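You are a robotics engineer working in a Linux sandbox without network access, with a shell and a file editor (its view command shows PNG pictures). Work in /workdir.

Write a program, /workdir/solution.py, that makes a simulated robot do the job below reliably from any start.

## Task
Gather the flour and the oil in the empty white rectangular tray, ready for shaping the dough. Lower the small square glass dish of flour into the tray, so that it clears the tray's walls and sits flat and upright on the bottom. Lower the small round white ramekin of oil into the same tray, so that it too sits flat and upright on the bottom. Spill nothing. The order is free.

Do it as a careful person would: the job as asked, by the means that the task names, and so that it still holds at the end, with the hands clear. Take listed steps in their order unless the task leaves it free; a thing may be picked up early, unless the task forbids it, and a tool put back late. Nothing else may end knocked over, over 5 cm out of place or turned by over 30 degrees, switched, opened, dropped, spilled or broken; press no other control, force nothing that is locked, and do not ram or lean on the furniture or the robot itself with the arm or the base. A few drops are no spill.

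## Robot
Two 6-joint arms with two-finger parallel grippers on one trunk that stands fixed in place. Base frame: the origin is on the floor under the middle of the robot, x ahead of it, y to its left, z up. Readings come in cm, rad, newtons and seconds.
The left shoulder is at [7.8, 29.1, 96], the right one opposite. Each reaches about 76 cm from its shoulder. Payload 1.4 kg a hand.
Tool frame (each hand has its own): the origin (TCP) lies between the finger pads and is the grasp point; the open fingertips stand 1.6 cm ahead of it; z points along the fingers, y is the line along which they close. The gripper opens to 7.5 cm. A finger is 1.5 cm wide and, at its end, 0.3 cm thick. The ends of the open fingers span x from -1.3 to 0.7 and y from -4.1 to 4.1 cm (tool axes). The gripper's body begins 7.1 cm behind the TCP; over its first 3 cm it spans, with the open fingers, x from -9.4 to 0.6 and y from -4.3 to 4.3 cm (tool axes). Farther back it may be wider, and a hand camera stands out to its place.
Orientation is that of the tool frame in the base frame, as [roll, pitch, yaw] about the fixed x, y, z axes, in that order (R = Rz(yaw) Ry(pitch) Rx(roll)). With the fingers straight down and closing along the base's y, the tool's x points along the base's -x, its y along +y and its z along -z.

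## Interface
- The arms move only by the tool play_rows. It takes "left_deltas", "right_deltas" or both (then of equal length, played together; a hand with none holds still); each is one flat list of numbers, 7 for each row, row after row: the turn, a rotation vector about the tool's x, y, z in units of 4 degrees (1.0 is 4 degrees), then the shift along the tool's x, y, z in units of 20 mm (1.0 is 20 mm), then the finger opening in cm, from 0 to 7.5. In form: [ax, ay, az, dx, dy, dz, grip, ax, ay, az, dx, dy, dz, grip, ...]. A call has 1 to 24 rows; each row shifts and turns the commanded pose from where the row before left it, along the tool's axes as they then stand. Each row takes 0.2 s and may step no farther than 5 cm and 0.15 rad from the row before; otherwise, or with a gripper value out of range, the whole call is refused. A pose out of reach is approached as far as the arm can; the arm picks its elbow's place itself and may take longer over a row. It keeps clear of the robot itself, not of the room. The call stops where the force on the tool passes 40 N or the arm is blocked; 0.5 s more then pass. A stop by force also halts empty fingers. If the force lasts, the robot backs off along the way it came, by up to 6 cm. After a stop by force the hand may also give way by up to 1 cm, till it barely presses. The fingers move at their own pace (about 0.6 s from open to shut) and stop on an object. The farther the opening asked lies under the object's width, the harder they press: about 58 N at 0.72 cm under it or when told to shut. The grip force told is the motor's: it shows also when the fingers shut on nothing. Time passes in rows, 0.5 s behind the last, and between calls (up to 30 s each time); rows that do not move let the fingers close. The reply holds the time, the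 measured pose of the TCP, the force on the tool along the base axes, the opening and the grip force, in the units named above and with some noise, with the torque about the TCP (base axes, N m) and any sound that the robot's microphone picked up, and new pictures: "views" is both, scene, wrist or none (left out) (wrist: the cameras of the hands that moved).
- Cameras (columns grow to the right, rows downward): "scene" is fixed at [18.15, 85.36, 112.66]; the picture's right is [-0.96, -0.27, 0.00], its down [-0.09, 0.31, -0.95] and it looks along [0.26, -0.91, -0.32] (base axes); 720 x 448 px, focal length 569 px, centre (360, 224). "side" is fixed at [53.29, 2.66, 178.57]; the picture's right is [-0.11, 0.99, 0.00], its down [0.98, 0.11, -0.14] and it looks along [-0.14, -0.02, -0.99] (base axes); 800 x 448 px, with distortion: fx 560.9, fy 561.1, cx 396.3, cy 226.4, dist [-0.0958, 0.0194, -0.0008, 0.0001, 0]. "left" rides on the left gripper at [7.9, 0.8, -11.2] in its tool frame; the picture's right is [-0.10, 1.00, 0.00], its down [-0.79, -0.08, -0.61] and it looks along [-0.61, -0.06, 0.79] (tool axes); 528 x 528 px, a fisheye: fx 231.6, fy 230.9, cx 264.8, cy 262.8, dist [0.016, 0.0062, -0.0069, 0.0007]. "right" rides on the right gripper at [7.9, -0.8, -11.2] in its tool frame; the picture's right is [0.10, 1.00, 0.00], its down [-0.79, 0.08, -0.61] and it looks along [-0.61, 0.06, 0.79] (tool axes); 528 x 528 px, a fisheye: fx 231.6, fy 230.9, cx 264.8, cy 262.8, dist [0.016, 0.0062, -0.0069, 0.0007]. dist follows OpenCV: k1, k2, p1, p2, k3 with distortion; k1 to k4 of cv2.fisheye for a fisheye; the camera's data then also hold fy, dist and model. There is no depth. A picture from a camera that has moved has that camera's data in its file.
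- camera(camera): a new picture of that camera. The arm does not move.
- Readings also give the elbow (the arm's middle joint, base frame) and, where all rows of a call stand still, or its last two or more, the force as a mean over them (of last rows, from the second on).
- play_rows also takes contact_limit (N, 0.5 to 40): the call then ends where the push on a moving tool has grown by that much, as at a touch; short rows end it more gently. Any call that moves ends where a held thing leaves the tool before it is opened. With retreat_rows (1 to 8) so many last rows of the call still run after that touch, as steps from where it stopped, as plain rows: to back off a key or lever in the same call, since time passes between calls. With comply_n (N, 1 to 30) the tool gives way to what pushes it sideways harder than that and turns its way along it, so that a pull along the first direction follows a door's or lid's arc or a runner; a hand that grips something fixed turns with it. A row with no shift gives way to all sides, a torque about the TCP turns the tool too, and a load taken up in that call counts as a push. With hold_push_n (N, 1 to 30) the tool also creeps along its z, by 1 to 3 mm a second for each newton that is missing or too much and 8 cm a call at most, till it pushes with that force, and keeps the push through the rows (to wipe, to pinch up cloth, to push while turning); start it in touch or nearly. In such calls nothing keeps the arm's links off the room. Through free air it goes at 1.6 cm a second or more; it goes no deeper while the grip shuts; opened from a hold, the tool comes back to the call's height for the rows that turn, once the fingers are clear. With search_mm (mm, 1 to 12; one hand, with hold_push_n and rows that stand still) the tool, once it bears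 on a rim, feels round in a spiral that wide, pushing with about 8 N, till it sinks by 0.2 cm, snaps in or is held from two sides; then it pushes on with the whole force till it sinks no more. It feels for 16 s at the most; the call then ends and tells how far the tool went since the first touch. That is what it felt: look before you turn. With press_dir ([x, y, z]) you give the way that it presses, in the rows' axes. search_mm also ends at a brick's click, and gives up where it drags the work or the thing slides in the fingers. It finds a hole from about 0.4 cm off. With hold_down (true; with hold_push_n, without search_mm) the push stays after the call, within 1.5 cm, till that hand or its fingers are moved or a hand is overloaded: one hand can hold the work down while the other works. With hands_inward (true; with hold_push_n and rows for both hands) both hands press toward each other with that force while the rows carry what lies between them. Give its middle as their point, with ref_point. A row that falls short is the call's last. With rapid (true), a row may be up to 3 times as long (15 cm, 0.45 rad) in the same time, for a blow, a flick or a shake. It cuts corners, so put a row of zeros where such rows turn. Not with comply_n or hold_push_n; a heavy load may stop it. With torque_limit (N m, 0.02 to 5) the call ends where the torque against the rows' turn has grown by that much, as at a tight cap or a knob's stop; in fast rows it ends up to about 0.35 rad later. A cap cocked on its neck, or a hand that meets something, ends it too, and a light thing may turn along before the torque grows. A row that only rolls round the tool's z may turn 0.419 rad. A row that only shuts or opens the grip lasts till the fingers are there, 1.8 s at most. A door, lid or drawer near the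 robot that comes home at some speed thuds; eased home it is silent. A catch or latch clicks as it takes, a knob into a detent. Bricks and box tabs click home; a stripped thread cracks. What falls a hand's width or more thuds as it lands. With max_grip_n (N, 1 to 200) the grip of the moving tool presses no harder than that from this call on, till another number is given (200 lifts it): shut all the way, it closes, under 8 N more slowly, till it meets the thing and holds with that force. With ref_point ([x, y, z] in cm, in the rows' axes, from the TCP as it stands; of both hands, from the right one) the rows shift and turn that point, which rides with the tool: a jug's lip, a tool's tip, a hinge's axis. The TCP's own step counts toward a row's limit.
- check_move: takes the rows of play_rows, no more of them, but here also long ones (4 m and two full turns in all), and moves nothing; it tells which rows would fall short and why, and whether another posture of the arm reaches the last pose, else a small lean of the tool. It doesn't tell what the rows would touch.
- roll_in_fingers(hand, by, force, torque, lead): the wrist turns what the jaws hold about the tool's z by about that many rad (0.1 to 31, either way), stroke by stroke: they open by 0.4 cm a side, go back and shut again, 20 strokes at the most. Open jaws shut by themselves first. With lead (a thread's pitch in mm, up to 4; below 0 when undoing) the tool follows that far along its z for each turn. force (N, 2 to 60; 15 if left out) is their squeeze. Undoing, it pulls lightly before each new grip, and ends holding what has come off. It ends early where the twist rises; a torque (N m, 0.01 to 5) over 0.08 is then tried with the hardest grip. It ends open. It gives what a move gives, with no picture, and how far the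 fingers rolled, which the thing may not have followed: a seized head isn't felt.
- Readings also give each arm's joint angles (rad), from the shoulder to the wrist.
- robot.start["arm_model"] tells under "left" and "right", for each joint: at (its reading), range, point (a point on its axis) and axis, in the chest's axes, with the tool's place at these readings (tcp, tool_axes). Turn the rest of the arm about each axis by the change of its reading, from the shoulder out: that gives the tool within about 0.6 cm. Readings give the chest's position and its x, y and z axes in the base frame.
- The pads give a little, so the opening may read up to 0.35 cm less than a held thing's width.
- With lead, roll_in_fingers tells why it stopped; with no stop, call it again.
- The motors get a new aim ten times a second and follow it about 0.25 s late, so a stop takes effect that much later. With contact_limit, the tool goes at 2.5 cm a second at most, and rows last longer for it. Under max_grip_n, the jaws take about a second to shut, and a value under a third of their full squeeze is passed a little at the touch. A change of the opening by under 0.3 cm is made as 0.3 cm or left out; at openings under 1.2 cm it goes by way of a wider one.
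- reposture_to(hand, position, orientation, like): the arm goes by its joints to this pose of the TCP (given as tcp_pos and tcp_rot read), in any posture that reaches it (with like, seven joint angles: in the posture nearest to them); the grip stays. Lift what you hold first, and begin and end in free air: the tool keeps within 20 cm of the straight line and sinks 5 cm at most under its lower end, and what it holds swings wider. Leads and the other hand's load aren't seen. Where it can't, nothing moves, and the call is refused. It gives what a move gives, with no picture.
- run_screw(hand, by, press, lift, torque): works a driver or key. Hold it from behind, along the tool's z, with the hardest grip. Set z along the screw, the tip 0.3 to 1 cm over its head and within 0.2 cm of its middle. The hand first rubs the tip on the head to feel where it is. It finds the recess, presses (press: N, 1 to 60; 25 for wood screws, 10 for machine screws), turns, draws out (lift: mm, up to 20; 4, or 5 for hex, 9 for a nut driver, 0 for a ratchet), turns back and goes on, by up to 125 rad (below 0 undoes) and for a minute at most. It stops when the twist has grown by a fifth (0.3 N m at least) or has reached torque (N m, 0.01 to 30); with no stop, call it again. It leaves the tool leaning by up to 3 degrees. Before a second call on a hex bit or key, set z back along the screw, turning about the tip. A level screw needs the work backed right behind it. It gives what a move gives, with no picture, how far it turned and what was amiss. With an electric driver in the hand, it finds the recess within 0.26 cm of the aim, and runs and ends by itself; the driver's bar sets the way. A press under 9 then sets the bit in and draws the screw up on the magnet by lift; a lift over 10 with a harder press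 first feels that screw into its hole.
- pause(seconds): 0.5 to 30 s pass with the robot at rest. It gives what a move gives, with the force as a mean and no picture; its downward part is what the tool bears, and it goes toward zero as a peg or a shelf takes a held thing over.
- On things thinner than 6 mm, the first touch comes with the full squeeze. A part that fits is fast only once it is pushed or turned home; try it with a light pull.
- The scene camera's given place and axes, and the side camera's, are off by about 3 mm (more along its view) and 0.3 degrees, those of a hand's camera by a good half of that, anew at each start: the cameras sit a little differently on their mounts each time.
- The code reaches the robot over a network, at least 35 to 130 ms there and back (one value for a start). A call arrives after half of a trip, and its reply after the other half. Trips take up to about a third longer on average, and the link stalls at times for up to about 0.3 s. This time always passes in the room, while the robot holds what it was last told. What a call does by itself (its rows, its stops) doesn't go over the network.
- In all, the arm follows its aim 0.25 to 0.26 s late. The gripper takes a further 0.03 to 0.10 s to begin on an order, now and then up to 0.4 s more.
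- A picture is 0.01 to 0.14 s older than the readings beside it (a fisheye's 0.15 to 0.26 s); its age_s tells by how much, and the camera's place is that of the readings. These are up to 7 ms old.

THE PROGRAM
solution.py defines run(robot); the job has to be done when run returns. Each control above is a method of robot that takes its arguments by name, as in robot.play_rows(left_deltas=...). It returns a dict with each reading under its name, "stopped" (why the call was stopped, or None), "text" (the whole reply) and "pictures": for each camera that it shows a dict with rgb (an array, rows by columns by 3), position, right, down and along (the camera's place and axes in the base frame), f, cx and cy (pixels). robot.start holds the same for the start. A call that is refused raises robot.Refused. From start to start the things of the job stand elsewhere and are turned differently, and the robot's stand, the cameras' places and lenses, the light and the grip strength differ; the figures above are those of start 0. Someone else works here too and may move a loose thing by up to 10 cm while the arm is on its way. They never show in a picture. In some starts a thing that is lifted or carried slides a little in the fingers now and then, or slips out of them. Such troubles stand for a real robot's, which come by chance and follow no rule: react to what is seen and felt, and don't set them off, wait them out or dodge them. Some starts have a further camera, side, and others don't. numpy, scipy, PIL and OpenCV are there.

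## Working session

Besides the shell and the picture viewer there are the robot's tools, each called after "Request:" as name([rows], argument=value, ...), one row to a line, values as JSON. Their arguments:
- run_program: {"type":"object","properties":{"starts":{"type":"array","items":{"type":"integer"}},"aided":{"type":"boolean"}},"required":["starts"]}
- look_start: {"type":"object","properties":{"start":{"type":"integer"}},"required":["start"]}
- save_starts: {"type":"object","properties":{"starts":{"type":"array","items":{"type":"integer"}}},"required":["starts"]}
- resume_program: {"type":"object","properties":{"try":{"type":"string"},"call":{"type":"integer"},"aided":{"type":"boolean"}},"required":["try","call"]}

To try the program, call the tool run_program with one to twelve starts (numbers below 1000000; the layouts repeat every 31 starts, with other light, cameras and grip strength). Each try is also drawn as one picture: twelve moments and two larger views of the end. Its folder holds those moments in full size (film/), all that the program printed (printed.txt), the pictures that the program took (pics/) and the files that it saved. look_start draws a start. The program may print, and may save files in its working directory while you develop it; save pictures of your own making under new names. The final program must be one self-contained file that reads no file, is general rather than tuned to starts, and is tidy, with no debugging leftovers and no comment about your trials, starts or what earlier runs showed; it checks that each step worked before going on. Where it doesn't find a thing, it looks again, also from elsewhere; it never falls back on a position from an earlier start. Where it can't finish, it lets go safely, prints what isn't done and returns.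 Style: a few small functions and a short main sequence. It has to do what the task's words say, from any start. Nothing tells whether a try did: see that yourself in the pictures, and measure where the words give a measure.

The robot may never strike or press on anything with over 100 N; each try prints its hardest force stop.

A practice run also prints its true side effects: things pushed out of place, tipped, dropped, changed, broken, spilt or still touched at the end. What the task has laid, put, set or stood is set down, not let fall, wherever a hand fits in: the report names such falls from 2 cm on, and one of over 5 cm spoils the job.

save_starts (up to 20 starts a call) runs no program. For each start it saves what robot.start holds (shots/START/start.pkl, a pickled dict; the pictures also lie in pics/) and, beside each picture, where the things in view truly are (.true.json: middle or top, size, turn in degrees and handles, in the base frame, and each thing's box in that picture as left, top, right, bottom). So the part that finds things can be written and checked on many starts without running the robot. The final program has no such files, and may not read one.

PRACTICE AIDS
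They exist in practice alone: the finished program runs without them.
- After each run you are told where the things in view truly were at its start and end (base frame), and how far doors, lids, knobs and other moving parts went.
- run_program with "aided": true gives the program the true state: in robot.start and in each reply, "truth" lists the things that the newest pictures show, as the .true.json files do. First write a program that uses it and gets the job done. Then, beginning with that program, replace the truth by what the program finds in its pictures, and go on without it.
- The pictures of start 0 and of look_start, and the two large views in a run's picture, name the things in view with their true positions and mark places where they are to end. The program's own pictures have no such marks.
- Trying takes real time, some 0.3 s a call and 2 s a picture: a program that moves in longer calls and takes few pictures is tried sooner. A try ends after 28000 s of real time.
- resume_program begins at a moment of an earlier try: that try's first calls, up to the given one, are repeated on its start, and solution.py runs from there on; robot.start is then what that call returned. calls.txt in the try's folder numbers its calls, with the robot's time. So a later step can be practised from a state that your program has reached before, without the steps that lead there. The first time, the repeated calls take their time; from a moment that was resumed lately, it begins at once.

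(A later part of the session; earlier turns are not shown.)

```bash
cd /workdir; cat > tab.py <<'E'
import pickle,json,glob,sys,os
import numpy as np
for s in sorted(int(x) for x in os.listdir('shots')):
    d=pickle.load(open(f'shots/{s}/start.pkl','rb'))
    T={}
    for f in glob.glob(f'shots/{s}/pics/*.true.json'):
        for t in json.load(open(f))['things']:
            if 'centre' in t: T[t['name']]=t
    print(s,list(d['pictures']),'L',d['left_tcp_pos'],'R',d['right_tcp_pos'],d['chest position'])
    for n,t in T.items(): print('    ',n,t['centre'],t['size'],t['yaw'],t['foot_top_z'])
E
python3 tab.py
```

```text
0 ['scene', 'right', 'left', 'side'] L [29.74, 14.89, 102.33] R [32.29, -8.68, 96.86] [-0.0, -0.01, 96.0]
     flour tub [47.2, 6.8, 78.6] [10.7, 10.9, 5.2] -31.0 [76.0, 81.2]
     oil dish [58.7, -22.1, 78.3] [9.0, 8.8, 4.6] 6.0 [76.0, 80.6]
     dough tray [49.1, 27.7, 78.5] [17.0, 28.0, 5.0] 101.0 [76.0, 81.0]
1 ['scene', 'right', 'left', 'side'] L [27.01, 4.49, 96.91] R [33.98, -20.0, 96.88] [-0.01, 0.01, 96.02]
     flour tub [52.3, -14.4, 78.6] [10.7, 10.9, 5.2] -47.0 [76.0, 81.2]
     oil dish [71.8, -21.6, 78.3] [9.0, 8.8, 4.6] -18.0 [76.0, 80.6]
     dough tray [36.9, 9.9, 78.5] [17.0, 28.0, 5.0] 130.0 [76.0, 81.0]
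     mozzarella piece [63.3, 22.0, 79.1] [3.2, 1.6, 1.6] -47.0 [77.9, 80.3]
2 ['scene', 'right', 'left', 'side'] L [29.9, 14.73, 96.88] R [30.64, -12.92, 96.84] [-0.02, 0.03, 95.99]
     flour tub [49.3, -3.2, 78.6] [10.7, 10.9, 5.2] 178.0 [76.0, 81.2]
     oil dish [73.3, -6.0, 78.3] [9.0, 8.8, 4.6] 35.0 [76.0, 80.6]
     dough tray [33.9, 13.0, 78.5] [17.0, 28.0, 5.0] 129.0 [76.0, 81.0]
     mozzarella piece [66.8, 24.5, 77.4] [2.2, 4.0, 1.5] -45.0 [76.6, 78.1]
     flowered plate [50.8, 39.2, 76.9] [18.8, 18.8, 1.9] -45.0 [76.0, 77.9]
     square bowl [65.0, 24.8, 80.4] [21.6, 21.6, 8.8] -45.0 [76.0, 84.8]
     basil sprig [60.5, 36.1, 78.6] [8.8, 14.8, 6.3] -52.0 [71.4, 85.7]
3 ['scene', 'right', 'left', 'side'] L [25.65, 9.72, 100.7] R [31.23, -11.59, 96.88] [0.02, 0.01, 96.01]
     flour tub [48.5, 3.3, 78.6] [10.7, 10.9, 5.2] -28.0 [76.0, 81.2]
     oil dish [63.8, -17.7, 78.3] [9.0, 8.8, 4.6] 56.0 [76.0, 80.6]
     dough tray [33.4, 21.8, 78.5] [17.0, 28.0, 5.0] 37.0 [76.0, 81.0]
     mozzarella piece [59.9, 26.7, 77.8] [4.7, 2.1, 2.1] -59.0 [75.7, 79.8]
4 ['scene', 'right', 'left', 'side'] L [26.7, 6.17, 96.87] R [28.64, -16.96, 102.55] [-0.01, -0.01, 96.0]
     flour tub [69.4, -7.3, 78.6] [10.7, 10.9, 5.2] 18.0 [76.0, 81.2]
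     oil dish [64.6, -24.2, 78.3] [9.0, 8.8, 4.6] 118.0 [76.0, 80.6]
     dough tray [40.1, 16.2, 78.5] [17.0, 28.0, 5.0] -123.0 [76.0, 81.0]
     mozzarella piece [64.6, 20.2, 79.0] [6.1, 4.9, 1.9] -55.0 [75.2, 82.7]
5 ['scene', 'right', 'left', 'side'] L [30.6, 24.81, 102.53] R [26.44, -6.18, 96.93] [0.0, -0.01, 96.0]
     flour tub [56.3, 11.7, 78.6] [10.7, 10.9, 5.2] 166.0 [76.0, 81.2]
     oil dish [67.7, -3.8, 78.3] [9.0, 8.8, 4.6] -159.0 [76.0, 80.6]
     dough tray [33.4, 23.8, 78.5] [17.0, 28.0, 5.0] -57.0 [76.0, 81.0]
     mozzarella piece [66.8, 31.5, 77.4] [2.2, 4.0, 1.5] -45.0 [76.6, 78.1]
     flowered plate [50.8, 46.2, 76.9] [18.8, 18.8, 1.9] -45.0 [76.0, 77.9]
     square bowl [65.0, 31.8, 80.4] [21.6, 21.6, 8.8] -45.0 [76.0, 84.8]
     basil sprig [60.5, 43.1, 78.6] [8.8, 14.8, 6.3] -52.0 [71.4, 85.7]
6 ['scene', 'right', 'left', 'side'] L [27.18, -0.96, 96.98] R [31.8, -41.96, 96.83] [-0.0, 0.0, 96.0]
     flour tub [46.5, -43.8, 78.6] [10.7, 10.9, 5.2] 12.0 [76.0, 81.2]
     oil dish [47.7, -57.9, 78.3] [9.0, 8.8, 4.6] -20.0 [76.0, 80.6]
     dough tray [42.1, -7.4, 78.5] [17.0, 28.0, 5.0] 152.0 [76.0, 81.0]
     mozzarella piece [66.3, -28.5, 77.8] [4.7, 2.1, 2.1] -104.0 [75.7, 79.8]
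7 ['scene', 'right', 'left', 'side'] L [30.86, 12.42, 96.87] R [28.8, -16.9, 99.95] [-0.0, 0.01, 96.02]
     flour tub [53.7, -9.5, 78.6] [10.7, 10.9, 5.2] -169.0 [76.0, 81.2]
     oil dish [74.5, -8.8, 78.3] [9.0, 8.8, 4.6] 81.0 [76.0, 80.6]
     dough tray [36.7, 10.4, 78.5] [17.0, 28.0, 5.0] -120.0 [76.0, 81.0]
     flowered plate [54.4, 35.6, 76.9] [18.8, 18.8, 1.9] -45.0 [76.0, 77.9]
     mozzarella piece [70.3, 20.9, 77.4] [2.2, 4.0, 1.5] -45.0 [76.6, 78.1]
     square bowl [68.5, 21.2, 80.4] [21.6, 21.6, 8.8] -45.0 [76.0, 84.8]
8 ['scene', 'right', 'left', 'side'] L [31.42, 10.82, 96.84] R [30.48, -13.4, 96.85] [-0.01, -0.01, 96.01]
     flour tub [48.9, -7.1, 78.6] [10.7, 10.9, 5.2] 159.0 [76.0, 81.2]
     oil dish [66.5, -18.4, 78.3] [9.0, 8.8, 4.6] -149.0 [76.0, 80.6]
     dough tray [36.7, 15.9, 78.5] [17.0, 28.0, 5.0] -155.0 [76.0, 81.0]
     mozzarella piece [69.4, 15.0, 78.4] [3.3, 4.1, 1.6] -53.0 [76.5, 80.4]
     flowered plate [54.3, 35.6, 76.9] [18.8, 18.8, 1.9] -45.0 [76.0, 77.9]
     mozzarella crumb [66.5, 22.3, 76.9] [1.1, 1.4, 0.6] -43.0 [76.6, 77.2]
     square bowl [68.5, 21.2, 80.4] [21.6, 21.6, 8.8] -45.0 [76.0, 84.8]
9 ['scene', 'right', 'left', 'side'] L [26.04, 8.15, 100.57] R [30.59, -30.24, 100.48] [-0.01, -0.01, 96.02]
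     flour tub [46.0, -5.4, 78.6] [10.7, 10.9, 5.2] -45.0 [76.0, 81.2]
     oil dish [68.9, -11.0, 78.3] [9.0, 8.8, 4.6] 48.0 [76.0, 80.6]
     dough tray [31.6, 17.4, 78.5] [17.0, 28.0, 5.0] 37.0 [76.0, 81.0]
     mozzarella piece [63.8, 18.7, 79.5] [2.7, 4.1, 1.5] -42.0 [78.0, 80.9]
10 ['scene', 'right', 'left', 'side'] L [29.08, 16.33, 99.59] R [31.21, -11.44, 96.86] [-0.01, -0.03, 95.99]
     flour tub [54.2, 0.6, 78.6] [10.7, 10.9, 5.2] -93.0 [76.0, 81.2]
     oil dish [74.7, -4.2, 78.3] [9.0, 8.8, 4.6] -138.0 [76.0, 80.6]
     dough tray [35.1, 17.3, 78.5] [17.0, 28.0, 5.0] 43.0 [76.0, 81.0]
     flowered plate [50.8, 39.2, 76.9] [18.8, 18.8, 1.9] -45.0 [76.0, 77.9]
     mozzarella piece [65.9, 18.5, 78.4] [3.3, 4.1, 1.6] -53.0 [76.5, 80.4]
     mozzarella crumb [62.9, 25.8, 76.9] [1.1, 1.4, 0.6] -43.0 [76.6, 77.2]
     square bowl [65.0, 24.7, 80.4] [21.6, 21.6, 8.8] -45.0 [76.0, 84.8]
11 ['scene', 'right', 'left', 'side'] L [30.38, 13.64, 96.89] R [30.15, -14.03, 96.82] [-0.0, -0.01, 96.01]
     flour tub [55.6, -2.1, 78.6] [10.7, 10.9, 5.2] 39.0 [76.0, 81.2]
     oil dish [63.6, -16.2, 78.3] [9.0, 8.8, 4.6] 101.0 [76.0, 80.6]
     dough tray [38.0, 17.2, 78.5] [17.0, 28.0, 5.0] -151.0 [76.0, 81.0]
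     mozzarella piece [67.5, 19.3, 80.5] [5.2, 3.1, 1.7] -44.0 [78.5, 82.5]
     flowered plate [50.8, 39.2, 76.9] [18.8, 18.8, 1.9] -45.0 [76.0, 77.9]
     mozzarella crumb [62.9, 25.8, 76.9] [1.1, 1.4, 0.6] -43.0 [76.6, 77.2]
     square bowl [65.0, 24.8, 80.4] [21.6, 21.6, 8.8] -45.0 [76.0, 84.8]
12 ['scene', 'right', 'left', 'side'] L [31.26, 11.52, 96.92] R [30.9, -12.39, 96.88] [-0.0, 0.01, 96.0]
     flour tub [59.7, -0.8, 78.6] [10.7, 10.9, 5.2] 113.0 [76.0, 81.2]
     oil dish [72.3, -18.5, 78.3] [9.0, 8.8, 4.6] 70.0 [76.0, 80.6]
     dough tray [40.8, 16.3, 78.5] [17.0, 28.0, 5.0] 49.0 [76.0, 81.0]
     mozzarella piece [66.5, 22.3, 78.6] [2.7, 2.9, 1.9] -39.0 [76.9, 80.3]
     flowered plate [50.8, 39.2, 76.9] [18.8, 18.8, 1.9] -45.0 [76.0, 77.9]
     square bowl [65.0, 24.7, 80.4] [21.6, 21.6, 8.8] -45.0 [76.0, 84.8]
13 ['scene', 'right', 'left', 'side'] L [29.75, 15.08, 96.86] R [30.43, -13.49, 96.86] [-0.0, -0.01, 96.0]
     flour tub [58.6, -1.7, 78.6] [10.7, 10.9, 5.2] -66.0 [76.0, 81.2]
     oil dish [72.7, -9.4, 78.3] [9.0, 8.8, 4.6] -112.0 [76.0, 80.6]
     dough tray [43.5, 20.5, 78.5] [17.0, 28.0, 5.0] 52.0 [76.0, 81.0]
     mozzarella piece [71.1, 22.8, 80.5] [5.2, 3.1, 1.7] -44.0 [78.5, 82.5]
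     flowered plate [54.3, 42.7, 76.9] [18.8, 18.8, 1.9] -45.0 [76.0, 77.9]
     mozzarella crumb [66.5, 29.3, 76.9] [1.1, 1.4, 0.6] -43.0 [76.6, 77.2]
     square bowl [68.5, 28.3, 80.4] [21.6, 21.6, 8.8] -45.0 [76.0, 84.8]
14 ['scene', 'right', 'left', 'side'] L [30.68, 12.91, 96.92] R [31.47, -10.72, 96.88] [0.01, 0.0, 96.0]
     flour tub [60.5, -0.5, 78.6] [10.7, 10.9, 5.2] 109.0 [76.0, 81.2]
     oil dish [74.0, -6.2, 78.3] [9.0, 8.8, 4.6] -136.0 [76.0, 80.6]
     dough tray [37.4, 13.1, 78.5] [17.0, 28.0, 5.0] 51.0 [76.0, 81.0]
     flowered plate [57.9, 39.2, 76.9] [18.8, 18.8, 1.9] -45.0 [76.0, 77.9]
     mozzarella piece [70.4, 22.0, 79.1] [3.2, 1.6, 1.6] -47.0 [77.9, 80.3]
15 ['scene', 'right', 'left', 'side'] L [30.68, 12.78, 100.93] R [30.84, -12.46, 96.9] [-0.01, -0.01, 96.0]
     flour tub [57.1, -0.3, 78.6] [10.7, 10.9, 5.2] 95.0 [76.0, 81.2]
     oil dish [75.3, -17.0, 78.3] [9.0, 8.8, 4.6] 1.0 [76.0, 80.6]
     dough tray [41.3, 18.5, 78.5] [17.0, 28.0, 5.0] 56.0 [76.0, 81.0]
     mozzarella piece [66.8, 25.5, 79.1] [3.2, 1.6, 1.6] -47.0 [77.9, 80.3]
16 ['scene', 'right', 'left', 'side'] L [26.96, -3.68, 97.07] R [28.39, -42.71, 96.83] [-0.01, -0.01, 95.98]
     flour tub [45.0, -49.6, 78.6] [10.7, 10.9, 5.2] 32.0 [76.0, 81.2]
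     oil dish [43.1, -65.5, 78.3] [9.0, 8.8, 4.6] 68.0 [76.0, 80.6]
     dough tray [37.4, -9.2, 78.5] [17.0, 28.0, 5.0] 12.0 [76.0, 81.0]
     mozzarella piece [61.3, -28.5, 77.8] [4.7, 2.1, 2.1] -104.0 [75.7, 79.8]
     square bowl [63.4, -28.5, 80.4] [21.6, 21.6, 8.8] -90.0 [76.0, 84.8]
17 ['scene', 'right', 'left', 'side'] L [25.56, 9.49, 101.82] R [26.9, -45.22, 96.64] [0.02, -0.02, 96.02]
     flour tub [54.7, -8.9, 78.6] [10.7, 10.9, 5.2] -116.0 [76.0, 81.2]
     oil dish [71.0, -2.0, 78.3] [9.0, 8.8, 4.6] -161.0 [76.0, 80.6]
     dough tray [37.3, 18.2, 78.5] [17.0, 28.0, 5.0] -177.0 [76.0, 81.0]
18 ['scene', 'right', 'left', 'side'] L [26.65, 6.54, 96.86] R [24.28, -48.56, 99.88] [0.01, 0.02, 96.02]
     flour tub [54.8, -15.3, 78.6] [10.7, 10.9, 5.2] -146.0 [76.0, 81.2]
     oil dish [73.1, -11.6, 78.3] [9.0, 8.8, 4.6] 62.0 [76.0, 80.6]
     dough tray [44.9, 6.7, 78.5] [17.0, 28.0, 5.0] 135.0 [76.0, 81.0]
     mozzarella piece [67.4, 15.2, 79.5] [2.7, 4.1, 1.5] -42.0 [78.0, 80.9]
     flowered plate [54.4, 35.6, 76.9] [18.8, 18.8, 1.9] -45.0 [76.0, 77.9]
19 ['scene', 'right', 'left', 'side'] L [31.96, 9.33, 96.93] R [30.51, -30.03, 96.88] [0.01, -0.03, 96.0]
     flour tub [57.1, -6.9, 78.6] [10.7, 10.9, 5.2] -19.0 [76.0, 81.2]
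     oil dish [65.4, -21.0, 78.3] [9.0, 8.8, 4.6] -64.0 [76.0, 80.6]
     dough tray [30.9, 20.0, 78.5] [17.0, 28.0, 5.0] -95.0 [76.0, 81.0]
     mozzarella piece [67.5, 19.2, 80.5] [5.2, 3.1, 1.7] -44.0 [78.5, 82.5]
     square bowl [65.0, 24.7, 80.4] [21.6, 21.6, 8.8] -45.0 [76.0, 84.8]
     mozzarella crumb [61.0, 29.3, 77.3] [0.9, 1.5, 0.2] -30.0 [77.0, 77.6]
     flowered plate [50.8, 39.2, 76.9] [18.8, 18.8, 1.9] -45.0 [76.0, 77.9]
20 ['scene', 'right', 'left', 'side'] L [24.71, 11.37, 102.74] R [30.83, -12.46, 96.88] [-0.0, 0.0, 96.0]
     flour tub [59.5, 0.8, 78.6] [10.7, 10.9, 5.2] -137.0 [76.0, 81.2]
     oil dish [71.9, -21.6, 78.3] [9.0, 8.8, 4.6] -25.0 [76.0, 80.6]
     dough tray [36.6, 13.3, 78.5] [17.0, 28.0, 5.0] 74.0 [76.0, 81.0]
     mozzarella piece [62.0, 20.3, 79.4] [3.6, 4.1, 1.4] -35.0 [77.3, 81.5]
21 ['scene', 'right', 'left', 'side'] L [34.81, 18.65, 96.91] R [30.58, -29.87, 96.84] [-0.0, 0.01, 95.99]
     flour tub [59.7, 7.8, 78.6] [10.7, 10.9, 5.2] 12.0 [76.0, 81.2]
     oil dish [63.7, -11.0, 78.3] [9.0, 8.8, 4.6] 84.0 [76.0, 80.6]
     dough tray [32.4, 15.7, 78.5] [17.0, 28.0, 5.0] 44.0 [76.0, 81.0]
     mozzarella piece [68.2, 27.3, 78.5] [3.3, 2.4, 2.1] -50.0 [76.4, 80.6]
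     square bowl [65.0, 31.8, 80.4] [21.6, 21.6, 8.8] -45.0 [76.0, 84.8]
     flowered plate [50.8, 46.2, 76.9] [18.8, 18.8, 1.9] -45.0 [76.0, 77.9]
22 ['scene', 'right', 'left', 'side'] L [29.93, 14.44, 96.88] R [31.16, -11.59, 96.84] [-0.01, -0.01, 95.99]
     flour tub [64.3, -0.2, 78.6] [10.7, 10.9, 5.2] -80.0 [76.0, 81.2]
     oil dish [64.3, -20.0, 78.3] [9.0, 8.8, 4.6] -143.0 [76.0, 80.6]
     dough tray [42.6, 18.5, 78.5] [17.0, 28.0, 5.0] 44.0 [76.0, 81.0]
     flowered plate [57.9, 39.2, 76.9] [18.8, 18.8, 1.9] -45.0 [76.0, 77.9]
     mozzarella piece [70.4, 22.0, 79.1] [3.2, 1.6, 1.6] -47.0 [77.9, 80.3]
23 ['scene', 'right', 'left', 'side'] L [30.79, 24.35, 96.73] R [32.11, -8.61, 96.87] [-0.02, 0.0, 95.99]
     flour tub [49.4, 0.6, 78.6] [10.7, 10.9, 5.2] 47.0 [76.0, 81.2]
     oil dish [58.3, 10.7, 78.3] [9.0, 8.8, 4.6] -78.0 [76.0, 80.6]
     dough tray [35.1, 22.5, 78.5] [17.0, 28.0, 5.0] -51.0 [76.0, 81.0]
     mozzarella piece [66.5, 29.4, 78.6] [2.7, 2.9, 1.9] -39.0 [76.9, 80.3]
     flowered plate [50.8, 46.2, 76.9] [18.8, 18.8, 1.9] -45.0 [76.0, 77.9]
     square bowl [65.0, 31.8, 80.4] [21.6, 21.6, 8.8] -45.0 [76.0, 84.8]
24 ['scene', 'right', 'left', 'side'] L [26.49, 6.03, 96.9] R [32.59, -22.15, 99.11] [-0.01, -0.0, 96.02]
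     flour tub [60.3, -3.7, 78.6] [10.7, 10.9, 5.2] -151.0 [76.0, 81.2]
     oil dish [67.8, -25.1, 78.3] [9.0, 8.8, 4.6] 42.0 [76.0, 80.6]
     dough tray [38.2, 11.7, 78.5] [17.0, 28.0, 5.0] 152.0 [76.0, 81.0]
     mozzarella piece [64.6, 20.1, 79.0] [6.1, 4.9, 1.9] -55.0 [75.2, 82.7]
25 ['scene', 'right', 'left', 'side'] L [31.73, 10.34, 96.94] R [31.0, -13.04, 97.19] [-0.01, 0.01, 96.0]
     flour tub [55.3, -2.2, 78.6] [10.7, 10.9, 5.2] 89.0 [76.0, 81.2]
     oil dish [61.7, -16.2, 78.3] [9.0, 8.8, 4.6] 39.0 [76.0, 80.6]
     dough tray [38.3, 18.7, 78.5] [17.0, 28.0, 5.0] -176.0 [76.0, 81.0]
     mozzarella piece [71.1, 22.8, 80.5] [5.2, 3.1, 1.7] -44.0 [78.5, 82.5]
     flowered plate [54.3, 42.7, 76.9] [18.8, 18.8, 1.9] -45.0 [76.0, 77.9]
     square bowl [68.5, 28.3, 80.4] [21.6, 21.6, 8.8] -45.0 [76.0, 84.8]
26 ['scene', 'right', 'left', 'side'] L [34.25, 19.42, 96.86] R [26.7, -6.01, 96.87] [-0.01, 0.0, 96.0]
     flour tub [55.8, 8.3, 78.6] [10.7, 10.9, 5.2] -121.0 [76.0, 81.2]
     oil dish [65.4, -7.8, 78.3] [9.0, 8.8, 4.6] -118.0 [76.0, 80.6]
     dough tray [34.7, 21.0, 78.5] [17.0, 28.0, 5.0] -68.0 [76.0, 81.0]
     mozzarella piece [69.4, 29.5, 78.0] [4.2, 3.2, 1.8] -42.0 [75.9, 80.2]
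     flowered plate [50.8, 46.2, 76.9] [18.8, 18.8, 1.9] -45.0 [76.0, 77.9]
     square bowl [65.0, 31.8, 80.4] [21.6, 21.6, 8.8] -45.0 [76.0, 84.8]
27 ['scene', 'right', 'left', 'side'] L [30.67, 12.98, 96.89] R [30.96, -11.72, 99.35] [0.01, -0.01, 96.01]
     flour tub [51.6, 4.4, 78.6] [10.7, 10.9, 5.2] -172.0 [76.0, 81.2]
     oil dish [59.2, -12.4, 78.3] [9.0, 8.8, 4.6] -82.0 [76.0, 80.6]
     dough tray [37.1, 15.9, 78.5] [17.0, 28.0, 5.0] -45.0 [76.0, 81.0]
     mozzarella piece [64.0, 22.8, 80.5] [5.2, 3.1, 1.7] -44.0 [78.5, 82.5]
     square bowl [61.5, 28.3, 80.4] [21.6, 21.6, 8.8] -45.0 [76.0, 84.8]
     mozzarella crumb [59.4, 29.3, 76.9] [1.1, 1.4, 0.6] -43.0 [76.6, 77.2]
28 ['scene', 'right', 'left', 'side'] L [31.13, 11.66, 96.84] R [28.8, -16.6, 100.87] [-0.01, -0.0, 95.98]
     flour tub [54.4, -7.1, 78.6] [10.7, 10.9, 5.2] -122.0 [76.0, 81.2]
     oil dish [63.8, -23.2, 78.3] [9.0, 8.8, 4.6] 133.0 [76.0, 80.6]
     dough tray [34.4, 14.2, 78.5] [17.0, 28.0, 5.0] -63.0 [76.0, 81.0]
     mozzarella piece [70.3, 20.9, 77.4] [2.2, 4.0, 1.5] -45.0 [76.6, 78.1]
     flowered plate [54.4, 35.6, 76.9] [18.8, 18.8, 1.9] -45.0 [76.0, 77.9]
     square bowl [68.5, 21.2, 80.4] [21.6, 21.6, 8.8] -45.0 [76.0, 84.8]
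29 ['scene', 'right', 'left', 'side'] L [29.59, 15.38, 102.16] R [30.29, -13.76, 96.84] [0.01, -0.02, 96.01]
     flour tub [49.4, -6.4, 78.6] [10.7, 10.9, 5.2] -143.0 [76.0, 81.2]
     oil dish [67.3, -10.5, 78.3] [9.0, 8.8, 4.6] -28.0 [76.0, 80.6]
     dough tray [33.4, 15.1, 78.5] [17.0, 28.0, 5.0] 46.0 [76.0, 81.0]
     mozzarella piece [67.5, 19.3, 80.5] [5.2, 3.1, 1.7] -44.0 [78.5, 82.5]
     flowered plate [50.8, 39.2, 76.9] [18.8, 18.8, 1.9] -45.0 [76.0, 77.9]
     mozzarella crumb [62.9, 25.8, 76.9] [1.1, 1.4, 0.6] -43.0 [76.6, 77.2]
     square bowl [65.0, 24.8, 80.4] [21.6, 21.6, 8.8] -45.0 [76.0, 84.8]
30 ['scene', 'right', 'left', 'side'] L [31.5, 10.98, 96.9] R [30.65, -30.02, 96.86] [-0.01, -0.01, 95.99]
     flour tub [60.7, -2.1, 78.6] [10.7, 10.9, 5.2] 175.0 [76.0, 81.2]
     oil dish [66.8, -18.9, 78.3] [9.0, 8.8, 4.6] 176.0 [76.0, 80.6]
     dough tray [27.0, 23.2, 78.5] [17.0, 28.0, 5.0] -171.0 [76.0, 81.0]
     mozzarella piece [63.0, 25.8, 78.6] [2.7, 2.9, 1.9] -39.0 [76.9, 80.3]
     square bowl [61.5, 28.3, 80.4] [21.6, 21.6, 8.8] -45.0 [76.0, 84.8]
     mozzarella crumb [59.4, 29.3, 76.9] [1.1, 1.4, 0.6] -43.0 [76.6, 77.2]
31 ['scene', 'right', 'left', 'side'] L [30.23, 14.11, 100.97] R [31.04, -12.48, 96.85] [-0.01, -0.01, 96.0]
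     flour tub [47.2, 6.8, 78.6] [10.7, 10.9, 5.2] -31.0 [76.0, 81.2]
     oil dish [58.7, -22.1, 78.3] [9.0, 8.8, 4.6] 6.0 [76.0, 80.6]
     dough tray [49.1, 27.7, 78.5] [17.0, 28.0, 5.0] 101.0 [76.0, 81.0]
32 ['scene', 'right', 'left', 'side'] L [32.04, 9.19, 96.94] R [32.24, -22.77, 96.88] [0.01, 0.0, 96.0]
     flour tub [52.3, -14.4, 78.6] [10.7, 10.9, 5.2] -47.0 [76.0, 81.2]
     oil dish [71.8, -21.6, 78.3] [9.0, 8.8, 4.6] -18.0 [76.0, 80.6]
     dough tray [36.9, 9.9, 78.5] [17.0, 28.0, 5.0] 130.0 [76.0, 81.0]
     mozzarella piece [69.4, 22.4, 78.0] [4.2, 3.2, 1.8] -42.0 [75.9, 80.2]
     square bowl [65.0, 24.7, 80.4] [21.6, 21.6, 8.8] -45.0 [76.0, 84.8]
     flowered plate [50.8, 39.2, 76.9] [18.8, 18.8, 1.9] -45.0 [76.0, 77.9]
33 ['scene', 'right', 'left', 'side'] L [25.77, 9.3, 101.05] R [30.47, -13.77, 96.86] [-0.01, -0.01, 96.01]
     flour tub [49.3, -3.2, 78.6] [10.7, 10.9, 5.2] 178.0 [76.0, 81.2]
     oil dish [73.3, -6.0, 78.3] [9.0, 8.8, 4.6] 35.0 [76.0, 80.6]
     dough tray [33.9, 13.0, 78.5] [17.0, 28.0, 5.0] 129.0 [76.0, 81.0]
     mozzarella piece [63.8, 18.8, 79.5] [2.7, 4.1, 1.5] -42.0 [78.0, 80.9]
34 ['scene', 'right', 'left', 'side'] L [30.15, 14.44, 100.35] R [31.99, -9.32, 96.87] [0.01, -0.01, 96.02]
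     flour tub [48.5, 3.3, 78.6] [10.7, 10.9, 5.2] -28.0 [76.0, 81.2]
     oil dish [63.8, -17.7, 78.3] [9.0, 8.8, 4.6] 56.0 [76.0, 80.6]
     dough tray [33.4, 21.8, 78.5] [17.0, 28.0, 5.0] 37.0 [76.0, 81.0]
     mozzarella piece [64.6, 23.8, 78.5] [3.3, 2.4, 2.1] -50.0 [76.4, 80.6]
     square bowl [61.5, 28.3, 80.4] [21.6, 21.6, 8.8] -45.0 [76.0, 84.8]
     flowered plate [47.3, 42.7, 76.9] [18.8, 18.8, 1.9] -45.0 [76.0, 77.9]
35 ['scene', 'right', 'left', 'side'] L [26.38, 7.21, 99.03] R [24.69, -47.76, 102.37] [-0.01, -0.0, 96.01]
     flour tub [69.4, -7.4, 78.6] [10.7, 10.9, 5.2] 18.0 [76.0, 81.2]
     oil dish [64.6, -24.3, 78.3] [9.0, 8.8, 4.6] 118.0 [76.0, 80.6]
     dough tray [40.1, 16.2, 78.5] [17.0, 28.0, 5.0] -123.0 [76.0, 81.0]
     mozzarella piece [65.5, 16.8, 79.4] [3.6, 4.1, 1.4] -35.0 [77.3, 81.5]
36 ['scene', 'right', 'left', 'side'] L [30.8, 24.73, 96.83] R [26.32, -6.95, 100.5] [0.01, -0.0, 96.0]
     flour tub [56.4, 11.7, 78.6] [10.7, 10.9, 5.2] 166.0 [76.0, 81.2]
     oil dish [67.7, -3.8, 78.3] [9.0, 8.8, 4.6] -159.0 [76.0, 80.6]
     dough tray [33.4, 23.8, 78.5] [17.0, 28.0, 5.0] -57.0 [76.0, 81.0]
     flowered plate [50.8, 46.2, 76.9] [18.8, 18.8, 1.9] -45.0 [76.0, 77.9]
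     mozzarella piece [66.8, 31.5, 77.4] [2.2, 4.0, 1.5] -45.0 [76.6, 78.1]
     square bowl [65.0, 31.8, 80.4] [21.6, 21.6, 8.8] -45.0 [76.0, 84.8]
     basil sprig [60.5, 43.1, 78.6] [8.8, 14.8, 6.3] -52.0 [71.4, 85.7]
37 ['scene', 'right', 'left', 'side'] L [27.14, -1.34, 96.98] R [15.81, -53.77, 100.73] [-0.01, -0.0, 95.99]
     flour tub [46.5, -43.8, 78.6] [10.7, 10.9, 5.2] 12.0 [76.0, 81.2]
     oil dish [47.7, -57.9, 78.3] [9.0, 8.8, 4.6] -20.0 [76.0, 80.6]
     dough tray [42.1, -7.4, 78.5] [17.0, 28.0, 5.0] 152.0 [76.0, 81.0]
38 ['scene', 'right', 'left', 'side'] L [32.04, 9.87, 96.86] R [29.7, -15.08, 101.58] [-0.0, -0.02, 95.99]
     flour tub [53.7, -9.5, 78.6] [10.7, 10.9, 5.2] -169.0 [76.0, 81.2]
     oil dish [74.5, -8.8, 78.3] [9.0, 8.8, 4.6] 81.0 [76.0, 80.6]
     dough tray [36.7, 10.4, 78.5] [17.0, 28.0, 5.0] -120.0 [76.0, 81.0]
     mozzarella piece [70.3, 20.9, 77.4] [2.2, 4.0, 1.5] -45.0 [76.6, 78.1]
     flowered plate [54.3, 35.6, 76.9] [18.8, 18.8, 1.9] -45.0 [76.0, 77.9]
     square bowl [68.5, 21.2, 80.4] [21.6, 21.6, 8.8] -45.0 [76.0, 84.8]
39 ['scene', 'right', 'left', 'side'] L [30.91, 11.73, 96.79] R [30.2, -14.0, 96.85] [-0.01, 0.0, 95.98]
     flour tub [48.9, -7.1, 78.6] [10.7, 10.9, 5.2] 159.0 [76.0, 81.2]
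     oil dish [66.5, -18.4, 78.3] [9.0, 8.8, 4.6] -149.0 [76.0, 80.6]
     dough tray [36.7, 15.9, 78.5] [17.0, 28.0, 5.0] -155.0 [76.0, 81.0]
     mozzarella piece [71.1, 15.7, 80.5] [5.2, 3.1, 1.7] -44.0 [78.5, 82.5]
     flowered plate [54.3, 35.6, 76.9] [18.8, 18.8, 1.9] -45.0 [76.0, 77.9]
     mozzarella crumb [66.5, 22.3, 76.9] [1.1, 1.4, 0.6] -43.0 [76.6, 77.2]
     square bowl [68.5, 21.2, 80.4] [21.6, 21.6, 8.8] -45.0 [76.0, 84.8]
```

```bash
cd /workdir; mkdir -p v; cat > sheet.py <<'E'
import sys,cv2,numpy as np
def sheet(files,cols,out,scale=1.0,labels=None):
    ims=[]
    for i,f in enumerate(files):
        im=cv2.imread(f) if isinstance(f,str) else f
        im=cv2.resize(im,None,fx=scale,fy=scale,interpolation=cv2.INTER_AREA if scale<1 else cv2.INTER_CUBIC)
        cv2.putText(im,str(labels[i] if labels else i),(5,20),0,0.7,(0,255,0),2)
        ims.append(im)
    h=max(i.shape[0] for i in ims);w=max(i.shape[1] for i in ims)
    rows=(len(ims)+cols-1)//cols
    S=np.zeros((rows*h,cols*w,3),np.uint8)
    for i,im in enumerate(ims):
        r,c=divmod(i,cols);S[r*h:r*h+im.shape[0],c*w:c*w+im.shape[1]]=im
    cv2.imwrite(out,S)
if __name__=='__main__':
    for cam in ['scene','side']:
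        for k in range(2):
            ss=list(range(k*16,k*16+16))
            sheet([f'shots/{s}/pics/000_{cam}.png' for s in ss],4,f'v/{cam}{k}.png',0.6,ss)
E
python3 sheet.py
```

```text
(no output)
```

View /workdir/v/side0.png

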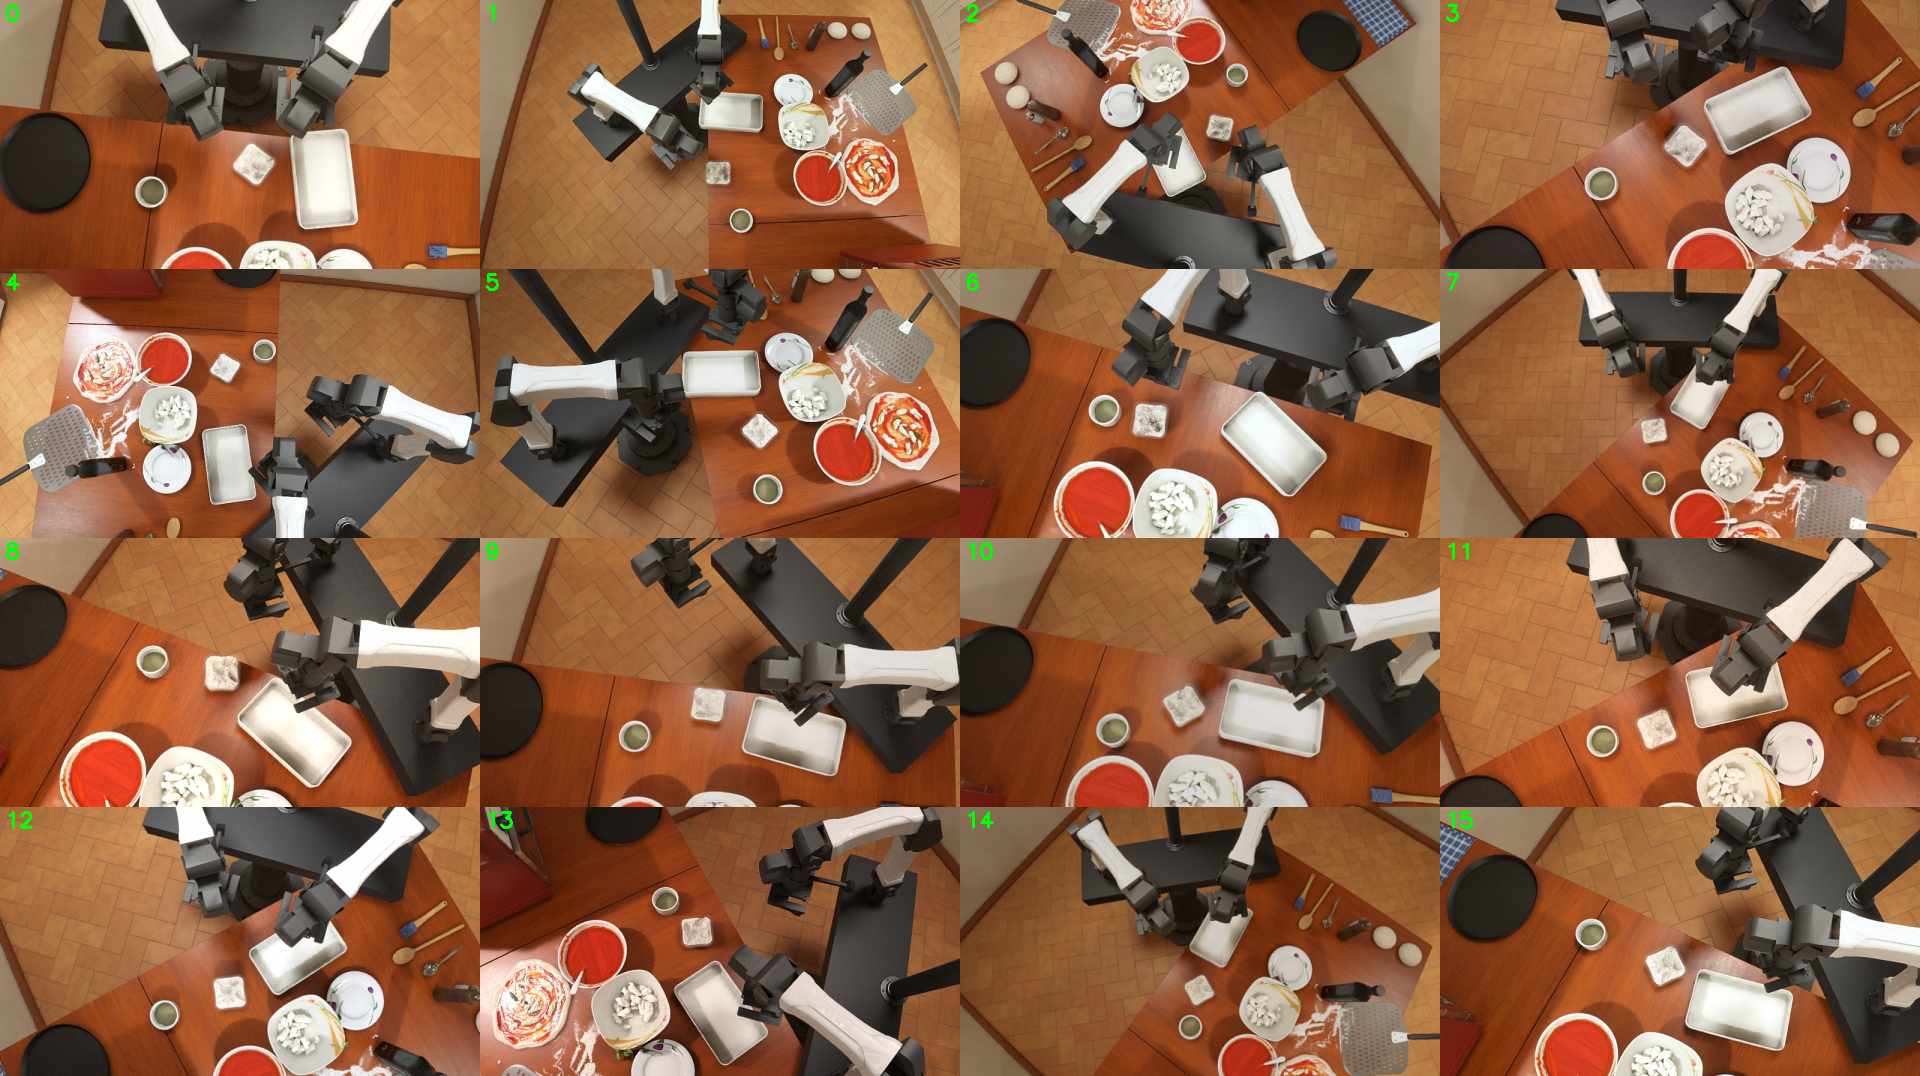

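View /workdir/v/scene0.png

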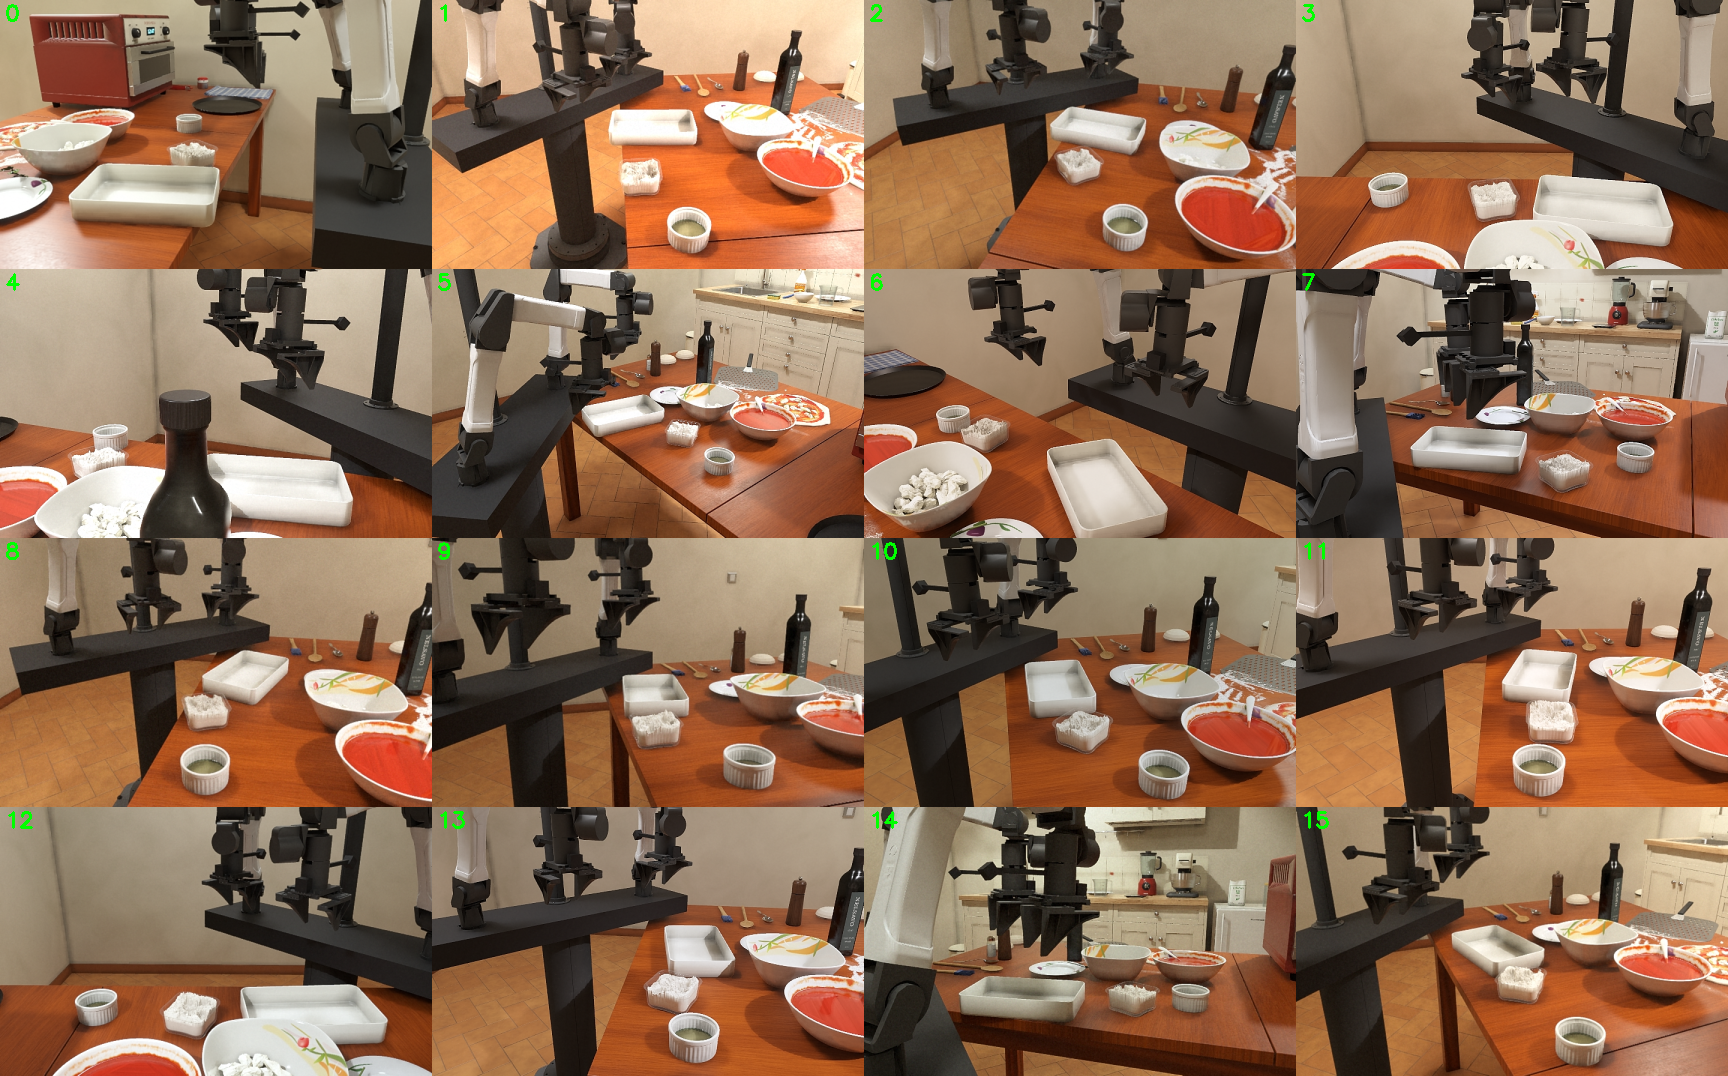

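```bash
cd /workdir; cat > crop.py <<'E'
import json,cv2,numpy as np
from sheet import sheet
def crop(s,cam,name,size=300,m=0.2):
    im=cv2.imread(f'shots/{s}/pics/000_{cam}.png')
    for t in json.load(open(f'shots/{s}/pics/000_{cam}.true.json'))['things']:
        if t['name']==name and 'box' in t:
            l,tp,r,b=t['box'];c=((l+r)/2,(tp+b)/2);h=max(r-l,b-tp)*(0.5+m)
            k=size/2/h
            return cv2.warpAffine(im,np.array([[k,0,size/2-k*c[0]],[0,k,size/2-k*c[1]]]),(size,size),flags=cv2.INTER_CUBIC)
    return np.zeros((size,size,3),np.uint8)
if __name__=='__main__':
    ss=[0,1,8,10,11,14]
    sheet([crop(s,c,n) for n in ['flour tub','oil dish'] for c in ['scene','side'] for s in ss],6,'v/c.png')
E
python3 crop.py
```

```text
(no output)
```

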